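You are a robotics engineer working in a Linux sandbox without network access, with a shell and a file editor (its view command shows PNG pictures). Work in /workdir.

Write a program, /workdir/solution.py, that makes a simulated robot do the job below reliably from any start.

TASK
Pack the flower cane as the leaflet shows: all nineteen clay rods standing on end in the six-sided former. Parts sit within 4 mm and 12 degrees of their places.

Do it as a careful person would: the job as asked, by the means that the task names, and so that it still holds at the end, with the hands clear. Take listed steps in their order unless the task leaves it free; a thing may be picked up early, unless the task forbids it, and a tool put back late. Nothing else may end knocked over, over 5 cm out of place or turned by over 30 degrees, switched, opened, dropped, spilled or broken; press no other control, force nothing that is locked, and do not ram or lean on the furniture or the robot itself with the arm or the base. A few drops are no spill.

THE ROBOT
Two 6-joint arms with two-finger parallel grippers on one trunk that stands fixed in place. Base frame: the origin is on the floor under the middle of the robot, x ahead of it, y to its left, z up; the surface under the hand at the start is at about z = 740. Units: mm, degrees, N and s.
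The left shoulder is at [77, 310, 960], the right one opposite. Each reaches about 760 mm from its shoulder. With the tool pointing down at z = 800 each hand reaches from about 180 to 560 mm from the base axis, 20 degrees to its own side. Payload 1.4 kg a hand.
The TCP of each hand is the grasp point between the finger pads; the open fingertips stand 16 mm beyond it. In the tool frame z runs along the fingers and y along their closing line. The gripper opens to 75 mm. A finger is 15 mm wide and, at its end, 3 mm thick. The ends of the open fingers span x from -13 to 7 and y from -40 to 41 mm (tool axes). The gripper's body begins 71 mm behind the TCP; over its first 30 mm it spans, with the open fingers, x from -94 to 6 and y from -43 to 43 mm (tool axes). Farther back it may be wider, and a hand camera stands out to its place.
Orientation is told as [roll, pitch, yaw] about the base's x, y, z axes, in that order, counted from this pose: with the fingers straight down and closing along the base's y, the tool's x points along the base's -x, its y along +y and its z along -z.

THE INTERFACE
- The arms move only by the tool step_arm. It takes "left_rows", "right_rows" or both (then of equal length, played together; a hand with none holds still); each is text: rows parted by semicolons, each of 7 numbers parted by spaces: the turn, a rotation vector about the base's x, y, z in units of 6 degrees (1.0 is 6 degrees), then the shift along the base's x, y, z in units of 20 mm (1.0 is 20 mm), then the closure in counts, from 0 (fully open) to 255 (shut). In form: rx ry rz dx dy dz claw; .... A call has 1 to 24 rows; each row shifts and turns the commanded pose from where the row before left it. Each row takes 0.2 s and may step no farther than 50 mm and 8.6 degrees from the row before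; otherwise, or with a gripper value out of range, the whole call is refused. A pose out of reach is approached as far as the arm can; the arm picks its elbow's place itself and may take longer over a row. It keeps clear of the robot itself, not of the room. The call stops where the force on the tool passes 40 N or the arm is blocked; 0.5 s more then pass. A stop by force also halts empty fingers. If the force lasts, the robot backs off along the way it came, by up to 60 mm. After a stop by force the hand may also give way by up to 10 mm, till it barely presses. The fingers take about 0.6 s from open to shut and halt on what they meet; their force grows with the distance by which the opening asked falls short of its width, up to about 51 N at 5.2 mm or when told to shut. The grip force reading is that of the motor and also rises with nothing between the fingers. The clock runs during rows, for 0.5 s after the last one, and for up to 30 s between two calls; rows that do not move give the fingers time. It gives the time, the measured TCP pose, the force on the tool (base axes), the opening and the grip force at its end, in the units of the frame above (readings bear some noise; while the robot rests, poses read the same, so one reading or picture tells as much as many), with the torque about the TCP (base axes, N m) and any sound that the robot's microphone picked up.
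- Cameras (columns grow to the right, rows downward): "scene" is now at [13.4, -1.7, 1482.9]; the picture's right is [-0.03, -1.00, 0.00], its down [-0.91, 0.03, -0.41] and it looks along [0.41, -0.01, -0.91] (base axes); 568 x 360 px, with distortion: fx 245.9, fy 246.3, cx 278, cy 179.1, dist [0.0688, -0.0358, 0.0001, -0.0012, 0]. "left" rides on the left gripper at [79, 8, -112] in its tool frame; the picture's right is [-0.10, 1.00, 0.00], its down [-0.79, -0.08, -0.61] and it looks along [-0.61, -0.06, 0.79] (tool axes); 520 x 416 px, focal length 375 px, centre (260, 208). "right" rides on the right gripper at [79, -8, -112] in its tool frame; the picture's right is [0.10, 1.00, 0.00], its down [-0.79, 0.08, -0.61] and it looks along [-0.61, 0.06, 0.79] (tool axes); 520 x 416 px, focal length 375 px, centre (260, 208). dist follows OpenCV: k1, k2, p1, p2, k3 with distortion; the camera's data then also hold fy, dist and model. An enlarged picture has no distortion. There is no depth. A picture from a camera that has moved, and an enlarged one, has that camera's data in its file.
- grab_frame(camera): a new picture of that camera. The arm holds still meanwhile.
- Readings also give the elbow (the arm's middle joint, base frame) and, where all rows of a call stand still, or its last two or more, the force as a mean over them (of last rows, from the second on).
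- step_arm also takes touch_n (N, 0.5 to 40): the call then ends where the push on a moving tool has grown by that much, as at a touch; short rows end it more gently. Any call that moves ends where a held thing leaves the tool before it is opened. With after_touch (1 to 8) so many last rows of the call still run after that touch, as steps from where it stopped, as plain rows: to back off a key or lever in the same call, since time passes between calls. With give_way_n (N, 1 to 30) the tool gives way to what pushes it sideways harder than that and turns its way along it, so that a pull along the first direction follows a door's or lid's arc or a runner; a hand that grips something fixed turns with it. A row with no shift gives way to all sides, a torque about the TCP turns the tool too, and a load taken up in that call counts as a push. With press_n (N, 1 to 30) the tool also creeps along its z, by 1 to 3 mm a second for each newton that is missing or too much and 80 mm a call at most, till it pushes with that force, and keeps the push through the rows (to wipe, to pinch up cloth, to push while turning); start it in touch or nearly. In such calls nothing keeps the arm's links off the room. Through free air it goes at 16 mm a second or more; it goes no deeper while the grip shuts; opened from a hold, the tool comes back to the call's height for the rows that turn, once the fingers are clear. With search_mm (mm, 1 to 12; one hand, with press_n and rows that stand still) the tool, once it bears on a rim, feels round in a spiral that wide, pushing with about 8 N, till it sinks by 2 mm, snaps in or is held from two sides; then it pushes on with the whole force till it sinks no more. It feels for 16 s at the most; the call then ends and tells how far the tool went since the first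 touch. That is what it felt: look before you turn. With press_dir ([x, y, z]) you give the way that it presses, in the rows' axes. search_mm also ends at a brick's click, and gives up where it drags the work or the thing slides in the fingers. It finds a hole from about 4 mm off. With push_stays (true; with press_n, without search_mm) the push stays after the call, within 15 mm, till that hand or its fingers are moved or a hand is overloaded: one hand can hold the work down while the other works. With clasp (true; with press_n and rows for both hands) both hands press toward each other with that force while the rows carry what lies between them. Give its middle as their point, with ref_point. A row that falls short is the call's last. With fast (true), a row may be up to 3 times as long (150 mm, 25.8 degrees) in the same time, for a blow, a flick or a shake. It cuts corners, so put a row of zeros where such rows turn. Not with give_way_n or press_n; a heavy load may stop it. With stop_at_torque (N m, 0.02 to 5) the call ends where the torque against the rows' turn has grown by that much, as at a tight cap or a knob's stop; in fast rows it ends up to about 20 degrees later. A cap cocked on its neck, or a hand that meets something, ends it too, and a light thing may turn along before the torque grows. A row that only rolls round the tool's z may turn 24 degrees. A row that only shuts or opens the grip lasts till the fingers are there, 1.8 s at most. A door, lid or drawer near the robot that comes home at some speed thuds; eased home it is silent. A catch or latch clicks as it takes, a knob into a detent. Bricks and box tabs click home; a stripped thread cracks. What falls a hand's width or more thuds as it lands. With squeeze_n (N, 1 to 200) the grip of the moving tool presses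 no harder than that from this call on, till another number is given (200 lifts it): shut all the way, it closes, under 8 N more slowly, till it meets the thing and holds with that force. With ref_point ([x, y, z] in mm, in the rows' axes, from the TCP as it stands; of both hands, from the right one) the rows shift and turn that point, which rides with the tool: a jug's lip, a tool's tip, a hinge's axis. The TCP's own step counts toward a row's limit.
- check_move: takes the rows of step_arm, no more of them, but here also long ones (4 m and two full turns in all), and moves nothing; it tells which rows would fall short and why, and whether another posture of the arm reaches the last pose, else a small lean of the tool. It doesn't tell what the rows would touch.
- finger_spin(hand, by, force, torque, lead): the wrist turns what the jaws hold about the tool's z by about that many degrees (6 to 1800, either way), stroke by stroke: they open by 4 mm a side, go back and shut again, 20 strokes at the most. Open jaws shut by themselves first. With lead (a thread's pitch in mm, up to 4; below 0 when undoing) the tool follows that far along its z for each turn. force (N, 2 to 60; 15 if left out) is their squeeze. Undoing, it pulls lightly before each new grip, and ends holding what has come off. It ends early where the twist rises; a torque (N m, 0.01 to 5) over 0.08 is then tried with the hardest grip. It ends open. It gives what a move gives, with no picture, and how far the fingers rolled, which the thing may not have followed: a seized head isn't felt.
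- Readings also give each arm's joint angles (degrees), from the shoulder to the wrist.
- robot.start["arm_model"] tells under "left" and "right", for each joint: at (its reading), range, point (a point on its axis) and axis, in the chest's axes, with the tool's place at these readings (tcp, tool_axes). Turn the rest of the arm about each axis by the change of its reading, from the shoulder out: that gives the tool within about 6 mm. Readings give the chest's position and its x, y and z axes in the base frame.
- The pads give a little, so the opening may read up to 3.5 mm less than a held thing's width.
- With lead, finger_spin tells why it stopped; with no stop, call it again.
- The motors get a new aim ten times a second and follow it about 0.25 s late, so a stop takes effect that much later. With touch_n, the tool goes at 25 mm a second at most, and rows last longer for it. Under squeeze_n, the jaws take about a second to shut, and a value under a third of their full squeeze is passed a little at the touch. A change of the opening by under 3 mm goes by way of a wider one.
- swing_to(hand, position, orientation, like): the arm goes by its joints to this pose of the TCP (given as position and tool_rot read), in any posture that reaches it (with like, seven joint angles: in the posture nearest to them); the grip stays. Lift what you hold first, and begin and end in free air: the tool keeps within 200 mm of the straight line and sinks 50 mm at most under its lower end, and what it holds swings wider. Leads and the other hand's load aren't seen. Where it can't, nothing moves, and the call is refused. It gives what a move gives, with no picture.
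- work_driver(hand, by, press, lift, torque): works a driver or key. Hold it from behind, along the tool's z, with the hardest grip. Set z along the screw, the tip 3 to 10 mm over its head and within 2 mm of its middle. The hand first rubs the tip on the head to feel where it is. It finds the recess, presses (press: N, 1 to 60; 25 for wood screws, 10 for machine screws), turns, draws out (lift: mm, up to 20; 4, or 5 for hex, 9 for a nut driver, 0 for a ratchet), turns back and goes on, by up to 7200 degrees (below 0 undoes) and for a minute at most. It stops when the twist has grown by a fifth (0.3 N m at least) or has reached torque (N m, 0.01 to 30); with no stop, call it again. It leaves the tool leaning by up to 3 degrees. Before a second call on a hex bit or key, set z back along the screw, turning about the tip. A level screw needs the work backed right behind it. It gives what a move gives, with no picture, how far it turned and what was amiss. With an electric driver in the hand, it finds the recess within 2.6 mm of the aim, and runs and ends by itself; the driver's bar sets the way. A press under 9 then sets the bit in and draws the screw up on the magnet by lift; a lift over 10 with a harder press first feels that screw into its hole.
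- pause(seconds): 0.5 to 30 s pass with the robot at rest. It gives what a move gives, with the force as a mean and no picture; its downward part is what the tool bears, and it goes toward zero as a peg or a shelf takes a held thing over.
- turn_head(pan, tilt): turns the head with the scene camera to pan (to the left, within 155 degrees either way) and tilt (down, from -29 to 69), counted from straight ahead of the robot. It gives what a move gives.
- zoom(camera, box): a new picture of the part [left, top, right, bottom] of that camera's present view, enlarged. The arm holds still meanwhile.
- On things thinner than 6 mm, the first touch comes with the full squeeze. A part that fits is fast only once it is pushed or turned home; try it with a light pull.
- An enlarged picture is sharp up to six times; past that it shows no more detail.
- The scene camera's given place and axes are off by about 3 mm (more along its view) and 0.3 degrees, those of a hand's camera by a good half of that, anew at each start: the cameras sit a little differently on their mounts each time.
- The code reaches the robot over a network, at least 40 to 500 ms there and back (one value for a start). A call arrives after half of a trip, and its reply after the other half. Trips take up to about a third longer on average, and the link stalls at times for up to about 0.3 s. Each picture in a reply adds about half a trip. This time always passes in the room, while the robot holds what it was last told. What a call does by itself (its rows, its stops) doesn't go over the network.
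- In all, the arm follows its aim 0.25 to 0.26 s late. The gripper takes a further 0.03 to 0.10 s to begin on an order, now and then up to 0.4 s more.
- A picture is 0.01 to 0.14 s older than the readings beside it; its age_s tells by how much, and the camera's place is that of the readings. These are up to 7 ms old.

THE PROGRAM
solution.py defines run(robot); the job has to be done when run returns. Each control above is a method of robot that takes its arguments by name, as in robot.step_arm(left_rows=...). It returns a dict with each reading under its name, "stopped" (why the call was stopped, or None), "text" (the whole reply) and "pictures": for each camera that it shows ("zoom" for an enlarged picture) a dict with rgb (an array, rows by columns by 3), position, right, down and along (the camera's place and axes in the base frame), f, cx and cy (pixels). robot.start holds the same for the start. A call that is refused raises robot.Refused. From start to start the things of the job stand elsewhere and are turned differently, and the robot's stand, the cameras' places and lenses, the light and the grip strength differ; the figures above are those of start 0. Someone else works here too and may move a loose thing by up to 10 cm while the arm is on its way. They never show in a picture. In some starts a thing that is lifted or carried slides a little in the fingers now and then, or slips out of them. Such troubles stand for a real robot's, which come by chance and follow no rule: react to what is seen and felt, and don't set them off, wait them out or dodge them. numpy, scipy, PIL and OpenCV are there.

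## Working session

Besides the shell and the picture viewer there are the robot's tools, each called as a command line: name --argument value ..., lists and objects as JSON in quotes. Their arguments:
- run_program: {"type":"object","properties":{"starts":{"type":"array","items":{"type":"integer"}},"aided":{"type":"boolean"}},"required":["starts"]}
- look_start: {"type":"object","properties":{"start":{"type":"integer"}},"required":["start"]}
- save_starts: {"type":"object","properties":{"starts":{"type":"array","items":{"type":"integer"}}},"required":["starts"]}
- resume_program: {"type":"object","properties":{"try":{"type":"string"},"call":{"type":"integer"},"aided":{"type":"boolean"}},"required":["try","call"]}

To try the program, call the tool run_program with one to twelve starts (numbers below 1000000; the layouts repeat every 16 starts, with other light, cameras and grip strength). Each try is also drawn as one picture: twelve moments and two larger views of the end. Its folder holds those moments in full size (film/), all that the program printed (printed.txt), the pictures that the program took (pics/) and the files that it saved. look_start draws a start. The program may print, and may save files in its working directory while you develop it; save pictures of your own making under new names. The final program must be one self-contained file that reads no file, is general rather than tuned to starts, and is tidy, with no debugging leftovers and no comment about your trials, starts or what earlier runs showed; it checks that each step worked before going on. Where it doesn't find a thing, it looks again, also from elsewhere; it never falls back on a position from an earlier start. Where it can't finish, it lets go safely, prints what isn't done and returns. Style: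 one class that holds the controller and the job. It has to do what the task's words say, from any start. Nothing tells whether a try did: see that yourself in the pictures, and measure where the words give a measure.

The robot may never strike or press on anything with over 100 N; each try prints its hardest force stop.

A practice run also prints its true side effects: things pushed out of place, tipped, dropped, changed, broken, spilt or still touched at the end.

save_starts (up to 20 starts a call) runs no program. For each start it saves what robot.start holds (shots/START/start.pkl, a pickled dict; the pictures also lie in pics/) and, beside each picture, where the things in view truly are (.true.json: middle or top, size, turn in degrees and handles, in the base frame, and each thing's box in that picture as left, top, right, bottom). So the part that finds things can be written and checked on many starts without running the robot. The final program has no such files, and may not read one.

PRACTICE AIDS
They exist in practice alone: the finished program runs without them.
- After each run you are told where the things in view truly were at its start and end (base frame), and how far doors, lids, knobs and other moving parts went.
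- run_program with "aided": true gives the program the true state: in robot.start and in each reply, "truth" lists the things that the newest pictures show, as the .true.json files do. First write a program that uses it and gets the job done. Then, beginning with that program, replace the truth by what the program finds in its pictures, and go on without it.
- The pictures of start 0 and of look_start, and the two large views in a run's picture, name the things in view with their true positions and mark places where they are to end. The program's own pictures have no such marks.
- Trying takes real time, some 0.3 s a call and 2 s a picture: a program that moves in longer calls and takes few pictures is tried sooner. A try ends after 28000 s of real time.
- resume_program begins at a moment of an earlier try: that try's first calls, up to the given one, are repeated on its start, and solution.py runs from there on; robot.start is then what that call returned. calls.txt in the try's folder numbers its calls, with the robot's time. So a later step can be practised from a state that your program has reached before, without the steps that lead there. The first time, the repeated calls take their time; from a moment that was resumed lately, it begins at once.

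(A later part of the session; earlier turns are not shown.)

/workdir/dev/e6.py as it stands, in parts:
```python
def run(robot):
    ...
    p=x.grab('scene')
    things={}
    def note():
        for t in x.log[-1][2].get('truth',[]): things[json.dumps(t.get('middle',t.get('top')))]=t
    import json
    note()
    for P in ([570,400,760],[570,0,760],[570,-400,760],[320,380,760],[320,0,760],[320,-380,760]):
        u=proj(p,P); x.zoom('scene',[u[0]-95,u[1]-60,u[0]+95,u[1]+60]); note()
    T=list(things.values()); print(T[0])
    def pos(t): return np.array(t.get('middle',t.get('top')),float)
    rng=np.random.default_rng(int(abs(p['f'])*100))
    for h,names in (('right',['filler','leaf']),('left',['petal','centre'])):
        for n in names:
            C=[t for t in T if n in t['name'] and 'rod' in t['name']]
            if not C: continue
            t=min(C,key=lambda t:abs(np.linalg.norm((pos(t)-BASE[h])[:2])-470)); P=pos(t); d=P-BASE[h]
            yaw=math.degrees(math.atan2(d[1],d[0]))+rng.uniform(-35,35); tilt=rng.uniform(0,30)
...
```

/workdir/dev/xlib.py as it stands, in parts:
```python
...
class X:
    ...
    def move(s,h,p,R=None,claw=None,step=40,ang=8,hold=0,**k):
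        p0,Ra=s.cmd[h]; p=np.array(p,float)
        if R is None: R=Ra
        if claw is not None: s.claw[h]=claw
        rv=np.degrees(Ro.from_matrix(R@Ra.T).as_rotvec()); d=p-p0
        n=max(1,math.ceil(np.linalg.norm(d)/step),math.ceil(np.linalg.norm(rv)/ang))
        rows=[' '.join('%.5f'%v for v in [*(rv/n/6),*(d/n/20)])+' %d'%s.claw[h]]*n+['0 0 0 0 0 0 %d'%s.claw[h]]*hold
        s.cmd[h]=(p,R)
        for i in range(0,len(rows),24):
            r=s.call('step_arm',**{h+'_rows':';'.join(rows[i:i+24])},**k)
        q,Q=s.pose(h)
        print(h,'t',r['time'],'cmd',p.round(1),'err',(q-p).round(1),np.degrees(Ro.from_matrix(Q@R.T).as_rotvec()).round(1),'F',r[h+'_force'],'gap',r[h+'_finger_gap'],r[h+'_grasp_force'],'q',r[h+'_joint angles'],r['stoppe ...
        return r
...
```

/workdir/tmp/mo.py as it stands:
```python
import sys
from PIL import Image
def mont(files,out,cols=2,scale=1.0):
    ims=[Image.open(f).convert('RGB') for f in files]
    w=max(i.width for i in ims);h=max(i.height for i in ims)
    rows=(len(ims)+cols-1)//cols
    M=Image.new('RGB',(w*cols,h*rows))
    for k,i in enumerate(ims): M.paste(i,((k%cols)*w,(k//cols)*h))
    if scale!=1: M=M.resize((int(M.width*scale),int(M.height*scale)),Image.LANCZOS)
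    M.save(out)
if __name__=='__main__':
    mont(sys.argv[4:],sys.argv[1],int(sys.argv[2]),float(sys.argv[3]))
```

```bash
cd /workdir; sed -i "s/t.get('middle',t.get('top'))/t.get('centre',t.get('top'))/g; s/; print(T\[0\])/; print(sorted(set(t['name'] for t in T)),len(T))/" dev/e6.py; sed -i "s/^        print(h,'t'/        if r['stopped']: print(h,'t'/" dev/xlib.py; cat dev/xlib.py dev/kin.py dev/e6.py > solution.py
```

```text
(no output)
```

run_program --starts '[101,103,110,124,136,147]' --aided true

```text
start 101: the program ran to its end; ended at 42 s after 37 calls; force stops 0; side effects: none; picture: runs/010_start101/film.png
truly, at the start (base frame, mm): petal rod middle [303.0, 42.0, 763.0], turned -120.0 degrees; petal rod middle [325.0, 94.0, 763.0], turned -123.0 degrees; petal rod middle [346.0, 147.0, 763.0], turned -122.0 degrees; petal rod middle [373.0, 14.0, 763.0], turned -102.0 degrees; petal rod middle [394.0, 67.0, 763.0], turned -119.0 degrees; petal rod middle [415.0, 119.0, 763.0], turned -115.0 degrees; leaf rod middle [368.0, 202.0, 763.0], turned -123.0 degrees; leaf rod middle [437.0, 174.0, 763.0], turned -114.0 degrees; leaf rod middle [393.0, 269.0, 763.0], turned -125.0 degrees; leaf rod middle [349.0, -445.0, 763.0], turned -99.0 degrees; leaf rod middle [420.0, -470.0, 763.0], turned -111.0 degrees; leaf rod middle [261.0, -522.0, 746.0], turned -60.0 degrees; filler rod middle [406.0, -282.0, 763.0], turned -121.0 degrees; filler rod middle [387.0, -336.0, 763.0], turned -104.0 degrees; filler rod middle [369.0, -390.0, 763.0], turned -116.0 degrees; filler rod middle [481.0, -308.0, 763.0], turned -112.0 degrees
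truly, at the end (base frame, mm): petal rod middle [303.0, 42.0, 763.0], turned -120.0 degrees; petal rod middle [325.0, 94.0, 763.0], turned -123.0 degrees; petal rod middle [346.0, 147.0, 763.0], turned -122.0 degrees; petal rod middle [373.0, 14.0, 763.0], turned -102.0 degrees; petal rod middle [394.0, 67.0, 763.0], turned -119.0 degrees; petal rod middle [415.0, 119.0, 763.0], turned -115.0 degrees; leaf rod middle [368.0, 202.0, 763.0], turned -123.0 degrees; leaf rod middle [437.0, 174.0, 763.0], turned -114.0 degrees; leaf rod middle [393.0, 269.0, 763.0], turned -125.0 degrees; leaf rod middle [349.0, -445.0, 763.0], turned -99.0 degrees; leaf rod middle [420.0, -470.0, 763.0], turned -111.0 degrees; leaf rod middle [261.0, -522.0, 746.0], turned -60.0 degrees; filler rod middle [406.0, -282.0, 763.0], turned -121.0 degrees; filler rod middle [387.0, -336.0, 763.0], turned -104.0 degrees; filler rod middle [369.0, -390.0, 763.0], turned -116.0 degrees; filler rod middle [481.0, -308.0, 763.0], turned -112.0 degrees
wall 1798057800.8912334
['filler rod', 'leaf rod', 'petal rod'] 16
wall 1798057844.0667174

start 103: the program ran to its end; ended at 43 s after 37 calls; force stops 0; side effects: none; picture: runs/010_start103/film.png
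truly, at the start (base frame, mm): petal rod middle [374.0, 170.0, 763.0], turned -96.0 degrees; petal rod middle [371.0, 227.0, 763.0], turned -99.0 degrees; petal rod middle [369.0, 284.0, 763.0], turned -98.0 degrees; petal rod middle [449.0, 173.0, 763.0], turned -78.0 degrees; petal rod middle [514.0, 256.0, 750.0], turned 108.0 degrees; petal rod middle [459.0, 305.0, 763.0], turned 2.0 degrees; leaf rod middle [367.0, 343.0, 763.0], turned -99.0 degrees; leaf rod middle [442.0, 346.0, 763.0], turned -90.0 degrees; leaf rod middle [365.0, 402.0, 763.0], turned -100.0 degrees; leaf rod middle [362.0, -296.0, 763.0], turned -98.0 degrees; leaf rod middle [434.0, -319.0, 763.0], turned -109.0 degrees; leaf rod middle [329.0, -358.0, 763.0], turned -155.0 degrees; filler rod middle [415.0, -131.0, 763.0], turned -120.0 degrees; filler rod middle [398.0, -185.0, 763.0], turned -102.0 degrees; filler rod middle [380.0, -240.0, 763.0], turned -115.0 degrees; filler rod middle [491.0, -155.0, 763.0], turned -111.0 degrees
truly, at the end (base frame, mm): petal rod middle [374.0, 170.0, 763.0], turned -96.0 degrees; petal rod middle [371.0, 227.0, 763.0], turned -99.0 degrees; petal rod middle [369.0, 284.0, 763.0], turned -98.0 degrees; petal rod middle [449.0, 173.0, 763.0], turned -78.0 degrees; petal rod middle [514.0, 256.0, 750.0], turned 108.0 degrees; petal rod middle [459.0, 305.0, 763.0], turned 2.0 degrees; leaf rod middle [367.0, 343.0, 763.0], turned -99.0 degrees; leaf rod middle [442.0, 346.0, 763.0], turned -90.0 degrees; leaf rod middle [365.0, 402.0, 763.0], turned -100.0 degrees; leaf rod middle [362.0, -296.0, 763.0], turned -98.0 degrees; leaf rod middle [434.0, -319.0, 763.0], turned -109.0 degrees; leaf rod middle [329.0, -358.0, 763.0], turned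 -155.0 degrees; filler rod middle [415.0, -131.0, 763.0], turned -120.0 degrees; filler rod middle [398.0, -185.0, 763.0], turned -102.0 degrees; filler rod middle [380.0, -240.0, 763.0], turned -115.0 degrees; filler rod middle [491.0, -155.0, 763.0], turned -111.0 degrees
wall 1798057797.0906932
['filler rod', 'leaf rod', 'petal rod'] 16
wall 1798057842.3522484

start 110: the program ran to its end; ended at 46 s after 37 calls; force stops 0; side effects: none; picture: runs/010_start110/film.png
truly, at the start (base frame, mm): petal rod middle [470.0, 225.0, 763.0], turned -102.0 degrees; petal rod middle [474.0, 282.0, 763.0], turned -105.0 degrees; petal rod middle [478.0, 338.0, 763.0], turned -104.0 degrees; petal rod middle [545.0, 220.0, 763.0], turned -84.0 degrees; petal rod middle [549.0, 277.0, 763.0], turned -101.0 degrees; petal rod middle [553.0, 334.0, 763.0], turned -97.0 degrees; leaf rod middle [482.0, 397.0, 763.0], turned -105.0 degrees; leaf rod middle [556.0, 392.0, 763.0], turned -96.0 degrees; leaf rod middle [485.0, 456.0, 763.0], turned -106.0 degrees; leaf rod middle [436.0, -248.0, 763.0], turned -78.0 degrees; leaf rod middle [511.0, -246.0, 763.0], turned -89.0 degrees; leaf rod middle [326.0, -301.0, 757.0], turned 72.0 degrees; filler rod middle [430.0, -75.0, 763.0], turned -100.0 degrees; filler rod middle [432.0, -132.0, 763.0], turned -83.0 degrees; filler rod middle [434.0, -189.0, 763.0], turned -95.0 degrees; filler rod middle [510.0, -72.0, 763.0], turned -91.0 degrees
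truly, at the end (base frame, mm): petal rod middle [470.0, 225.0, 763.0], turned -102.0 degrees; petal rod middle [474.0, 282.0, 763.0], turned -105.0 degrees; petal rod middle [478.0, 338.0, 763.0], turned -104.0 degrees; petal rod middle [545.0, 220.0, 763.0], turned -84.0 degrees; petal rod middle [549.0, 277.0, 763.0], turned -101.0 degrees; petal rod middle [553.0, 334.0, 763.0], turned -97.0 degrees; leaf rod middle [482.0, 397.0, 763.0], turned -105.0 degrees; leaf rod middle [556.0, 392.0, 763.0], turned -96.0 degrees; leaf rod middle [485.0, 456.0, 763.0], turned -106.0 degrees; leaf rod middle [436.0, -248.0, 763.0], turned -78.0 degrees; leaf rod middle [511.0, -246.0, 763.0], turned -89.0 degrees; leaf rod middle [326.0, -301.0, 757.0], turned 72.0 degrees; filler rod middle [430.0, -75.0, 763.0], turned -100.0 degrees; filler rod middle [432.0, -132.0, 763.0], turned -83.0 degrees; filler rod middle [434.0, -189.0, 763.0], turned -95.0 degrees; filler rod middle [510.0, -72.0, 763.0], turned -91.0 degrees
wall 1798057776.5782483
['filler rod', 'leaf rod', 'petal rod'] 16
wall 1798057827.2554448

start 124: the program ran to its end; ended at 48 s after 37 calls; force stops 0; side effects: none; picture: runs/010_start124/film.png
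truly, at the start (base frame, mm): petal rod middle [258.0, 41.0, 763.0], turned -123.0 degrees; petal rod middle [282.0, 92.0, 763.0], turned -126.0 degrees; petal rod middle [306.0, 144.0, 763.0], turned -125.0 degrees; petal rod middle [326.0, 9.0, 763.0], turned -106.0 degrees; petal rod middle [350.0, 61.0, 763.0], turned -123.0 degrees; petal rod middle [374.0, 112.0, 763.0], turned -118.0 degrees; leaf rod middle [331.0, 197.0, 763.0], turned -126.0 degrees; leaf rod middle [399.0, 166.0, 763.0], turned -117.0 degrees; leaf rod middle [356.0, 251.0, 763.0], turned -127.0 degrees; leaf rod middle [431.0, -411.0, 763.0], turned -93.0 degrees; leaf rod middle [504.0, -428.0, 763.0], turned -105.0 degrees; leaf rod middle [361.0, -432.0, 746.0], turned 58.0 degrees; filler rod middle [470.0, -242.0, 763.0], turned -115.0 degrees; filler rod middle [457.0, -298.0, 763.0], turned -98.0 degrees; filler rod middle [444.0, -353.0, 763.0], turned -111.0 degrees; filler rod middle [548.0, -261.0, 763.0], turned -107.0 degrees
truly, at the end (base frame, mm): petal rod middle [258.0, 41.0, 763.0], turned -123.0 degrees; petal rod middle [282.0, 92.0, 763.0], turned -126.0 degrees; petal rod middle [306.0, 144.0, 763.0], turned -125.0 degrees; petal rod middle [326.0, 9.0, 763.0], turned -106.0 degrees; petal rod middle [350.0, 61.0, 763.0], turned -123.0 degrees; petal rod middle [374.0, 112.0, 763.0], turned -118.0 degrees; leaf rod middle [331.0, 197.0, 763.0], turned -126.0 degrees; leaf rod middle [399.0, 166.0, 763.0], turned -117.0 degrees; leaf rod middle [356.0, 251.0, 763.0], turned -127.0 degrees; leaf rod middle [431.0, -411.0, 763.0], turned -93.0 degrees; leaf rod middle [504.0, -428.0, 763.0], turned -105.0 degrees; leaf rod middle [361.0, -432.0, 746.0],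 turned 58.0 degrees; filler rod middle [470.0, -242.0, 763.0], turned -115.0 degrees; filler rod middle [457.0, -298.0, 763.0], turned -98.0 degrees; filler rod middle [444.0, -353.0, 763.0], turned -111.0 degrees; filler rod middle [548.0, -261.0, 763.0], turned -107.0 degrees
wall 1798057775.8189552
['filler rod', 'leaf rod', 'petal rod'] 16
wall 1798057826.6395493

start 136: the program ran to its end; ended at 44 s after 37 calls; force stops 0; side effects: none; picture: runs/010_start136/film.png
truly, at the start (base frame, mm): petal rod middle [356.0, 241.0, 763.0], turned -126.0 degrees; petal rod middle [382.0, 292.0, 763.0], turned -129.0 degrees; petal rod middle [408.0, 342.0, 763.0], turned -128.0 degrees; petal rod middle [422.0, 207.0, 763.0], turned -108.0 degrees; petal rod middle [449.0, 257.0, 763.0], turned -125.0 degrees; petal rod middle [475.0, 308.0, 763.0], turned -121.0 degrees; leaf rod middle [435.0, 395.0, 763.0], turned -129.0 degrees; leaf rod middle [502.0, 360.0, 763.0], turned -120.0 degrees; leaf rod middle [462.0, 447.0, 763.0], turned -129.0 degrees; leaf rod middle [452.0, -244.0, 763.0], turned -103.0 degrees; leaf rod middle [522.0, -273.0, 763.0], turned -114.0 degrees; leaf rod middle [370.0, -283.0, 746.0], turned 55.0 degrees; filler rod middle [518.0, -84.0, 763.0], turned -124.0 degrees; filler rod middle [481.0, -125.0, 763.0], turned 69.0 degrees; filler rod middle [475.0, -189.0, 763.0], turned -120.0 degrees; filler rod middle [592.0, -114.0, 763.0], turned -116.0 degrees
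truly, at the end (base frame, mm): petal rod middle [356.0, 241.0, 763.0], turned -126.0 degrees; petal rod middle [382.0, 292.0, 763.0], turned -129.0 degrees; petal rod middle [408.0, 342.0, 763.0], turned -128.0 degrees; petal rod middle [422.0, 207.0, 763.0], turned -108.0 degrees; petal rod middle [449.0, 257.0, 763.0], turned -125.0 degrees; petal rod middle [475.0, 308.0, 763.0], turned -121.0 degrees; leaf rod middle [435.0, 395.0, 763.0], turned -129.0 degrees; leaf rod middle [502.0, 360.0, 763.0], turned -120.0 degrees; leaf rod middle [462.0, 447.0, 763.0], turned -129.0 degrees; leaf rod middle [452.0, -244.0, 763.0], turned -103.0 degrees; leaf rod middle [522.0, -273.0, 763.0], turned -114.0 degrees; leaf rod middle [370.0, -283.0, 746.0], turned 55.0 degrees; filler rod middle [518.0, -84.0, 763.0], turned -124.0 degrees; filler rod middle [481.0, -125.0, 763.0], turned 69.0 degrees; filler rod middle [475.0, -189.0, 763.0], turned -120.0 degrees; filler rod middle [592.0, -114.0, 763.0], turned -116.0 degrees
wall 1798057774.9803696
['filler rod', 'leaf rod', 'petal rod'] 16
wall 1798057826.0872838

start 147: the program ran to its end; ended at 44 s after 37 calls; force stops 0; side effects: none; picture: runs/010_start147/film.png
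truly, at the start (base frame, mm): petal rod middle [523.0, 90.0, 763.0], turned -97.0 degrees; petal rod middle [522.0, 147.0, 763.0], turned -100.0 degrees; petal rod middle [521.0, 204.0, 763.0], turned -99.0 degrees; petal rod middle [598.0, 91.0, 763.0], turned -79.0 degrees; petal rod middle [597.0, 148.0, 763.0], turned -97.0 degrees; petal rod middle [596.0, 205.0, 763.0], turned -92.0 degrees; leaf rod middle [519.0, 263.0, 763.0], turned -100.0 degrees; leaf rod middle [595.0, 264.0, 763.0], turned -91.0 degrees; leaf rod middle [518.0, 322.0, 763.0], turned -101.0 degrees; leaf rod middle [408.0, -376.0, 763.0], turned -72.0 degrees; leaf rod middle [482.0, -366.0, 763.0], turned -83.0 degrees; leaf rod middle [385.0, -450.0, 763.0], turned -172.0 degrees; filler rod middle [383.0, -205.0, 763.0], turned -94.0 degrees; filler rod middle [391.0, -261.0, 763.0], turned -77.0 degrees; filler rod middle [399.0, -318.0, 763.0], turned -89.0 degrees; filler rod middle [462.0, -194.0, 763.0], turned -85.0 degrees
truly, at the end (base frame, mm): petal rod middle [523.0, 90.0, 763.0], turned -97.0 degrees; petal rod middle [522.0, 147.0, 763.0], turned -100.0 degrees; petal rod middle [521.0, 204.0, 763.0], turned -99.0 degrees; petal rod middle [598.0, 91.0, 763.0], turned -79.0 degrees; petal rod middle [597.0, 148.0, 763.0], turned -97.0 degrees; petal rod middle [596.0, 205.0, 763.0], turned -92.0 degrees; leaf rod middle [519.0, 263.0, 763.0], turned -100.0 degrees; leaf rod middle [595.0, 264.0, 763.0], turned -91.0 degrees; leaf rod middle [518.0, 322.0, 763.0], turned -101.0 degrees; leaf rod middle [408.0, -376.0, 763.0], turned -72.0 degrees; leaf rod middle [482.0, -366.0, 763.0], turned -83.0 degrees; leaf rod middle [385.0, -450.0, 763.0], turned -172.0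 degrees; filler rod middle [383.0, -205.0, 763.0], turned -94.0 degrees; filler rod middle [391.0, -261.0, 763.0], turned -77.0 degrees; filler rod middle [399.0, -318.0, 763.0], turned -89.0 degrees; filler rod middle [462.0, -194.0, 763.0], turned -85.0 degrees
wall 1798057775.0815692
['filler rod', 'leaf rod', 'petal rod'] 16
wall 1798057825.509497
```

```bash
cd /workdir; ls runs; grep wall runs/010*/printed.txt
```

```text
002_start1
003_start0
004_start10
005_start10
006_start10
007_start7
007_start8
008_start10
009_start12
009_start14
009_start2
009_start3
010_start101
010_start103
010_start110
010_start124
010_start136
010_start147
runs/010_start101/printed.txt:wall 1798057800.8912334
runs/010_start101/printed.txt:wall 1798057844.0667174
runs/010_start103/printed.txt:wall 1798057797.0906932
runs/010_start103/printed.txt:wall 1798057842.3522484
runs/010_start110/printed.txt:wall 1798057776.5782483
runs/010_start110/printed.txt:wall 1798057827.2554448
runs/010_start124/printed.txt:wall 1798057775.8189552
runs/010_start124/printed.txt:wall 1798057826.6395493
runs/010_start136/printed.txt:wall 1798057774.9803696
runs/010_start136/printed.txt:wall 1798057826.0872838
runs/010_start147/printed.txt:wall 1798057775.0815692
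runs/010_start147/printed.txt:wall 1798057825.509497
```

```bash
cd /workdir; ls runs/010_start110/pics | grep png | tr '\n' ' '; python3 tmp/mo.py tmp/a.png 3 1 runs/010_start{101,103,110,124,136,147}/pics/004_scene.png runs/010_start110/pics/00{5,6,7,8,9}_zoom.png runs/010_start110/pics/010_zoom.png
```

```text
000_left.png 000_right.png 000_scene.png 005_scene.png 006_zoom.png 007_zoom.png 008_zoom.png 009_zoom.png 010_zoom.png 011_zoom.png 015_right.png 016_zoom.png 021_right.png 022_zoom.png 027_right.png 029_right.png 034_left.png 036_zoom.png 041_left.png 043_left.png Traceback (most recent call last):
  File "/workdir/tmp/mo.py", line 12, in <module>
    mont(sys.argv[4:],sys.argv[1],int(sys.argv[2]),float(sys.argv[3]))
    ~~~~^^^^^^^^^^^^^^^^^^^^^^^^^^^^^^^^^^^^^^^^^^^^^^^^^^^^^^^^^^^^^^
  File "/workdir/tmp/mo.py", line 4, in mont
    ims=[Image.open(f).convert('RGB') for f in files]
         ~~~~~~~~~~^^^
    fp = builtins.open(filename, "rb")
FileNotFoundError: [Errno 2] No such file or directory: 'runs/010_start101/pics/004_scene.png'
```

View /workdir/tmp/a.png

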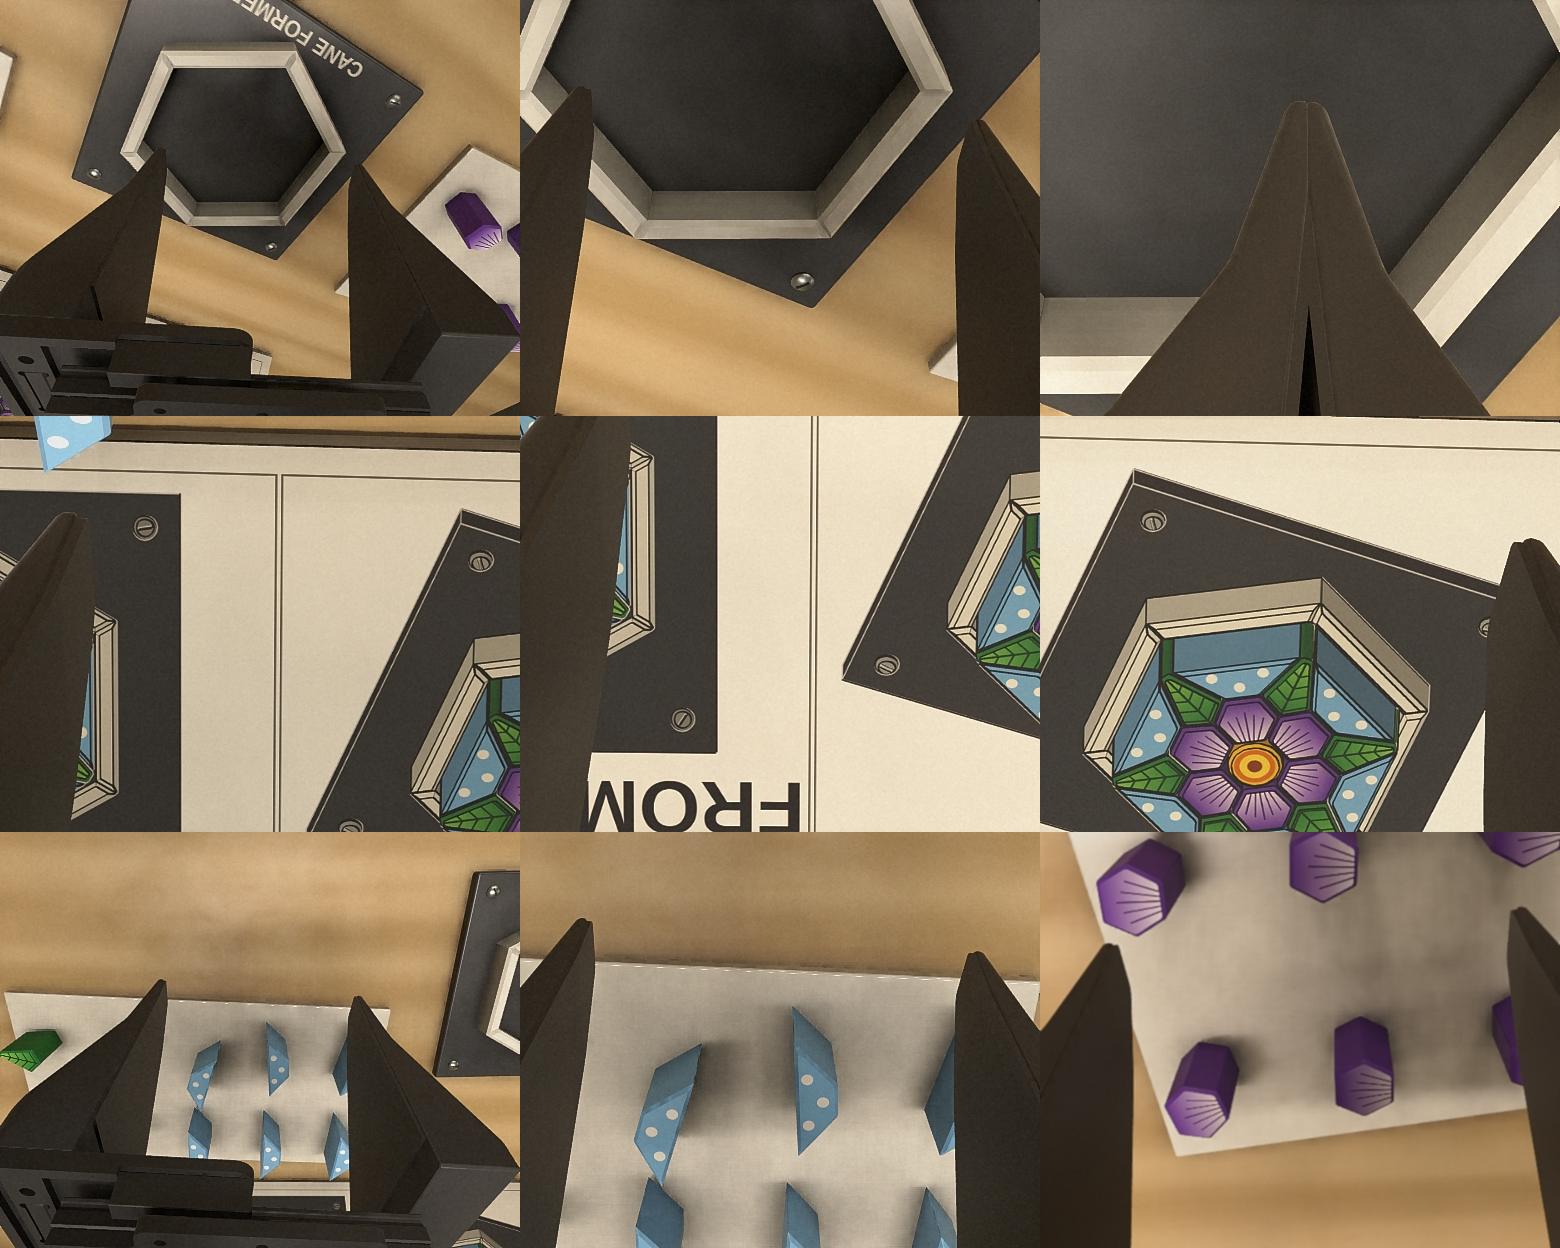

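```bash
cd /workdir; python3 tmp/mo.py tmp/a.png 3 0.9 runs/010_start{101,103,110,124,136,147}/pics/005_scene.png runs/010_start110/pics/00{6,7,8,9}_zoom.png runs/010_start110/pics/01{0,1}_zoom.png && echo ok
```

```text
ok
```

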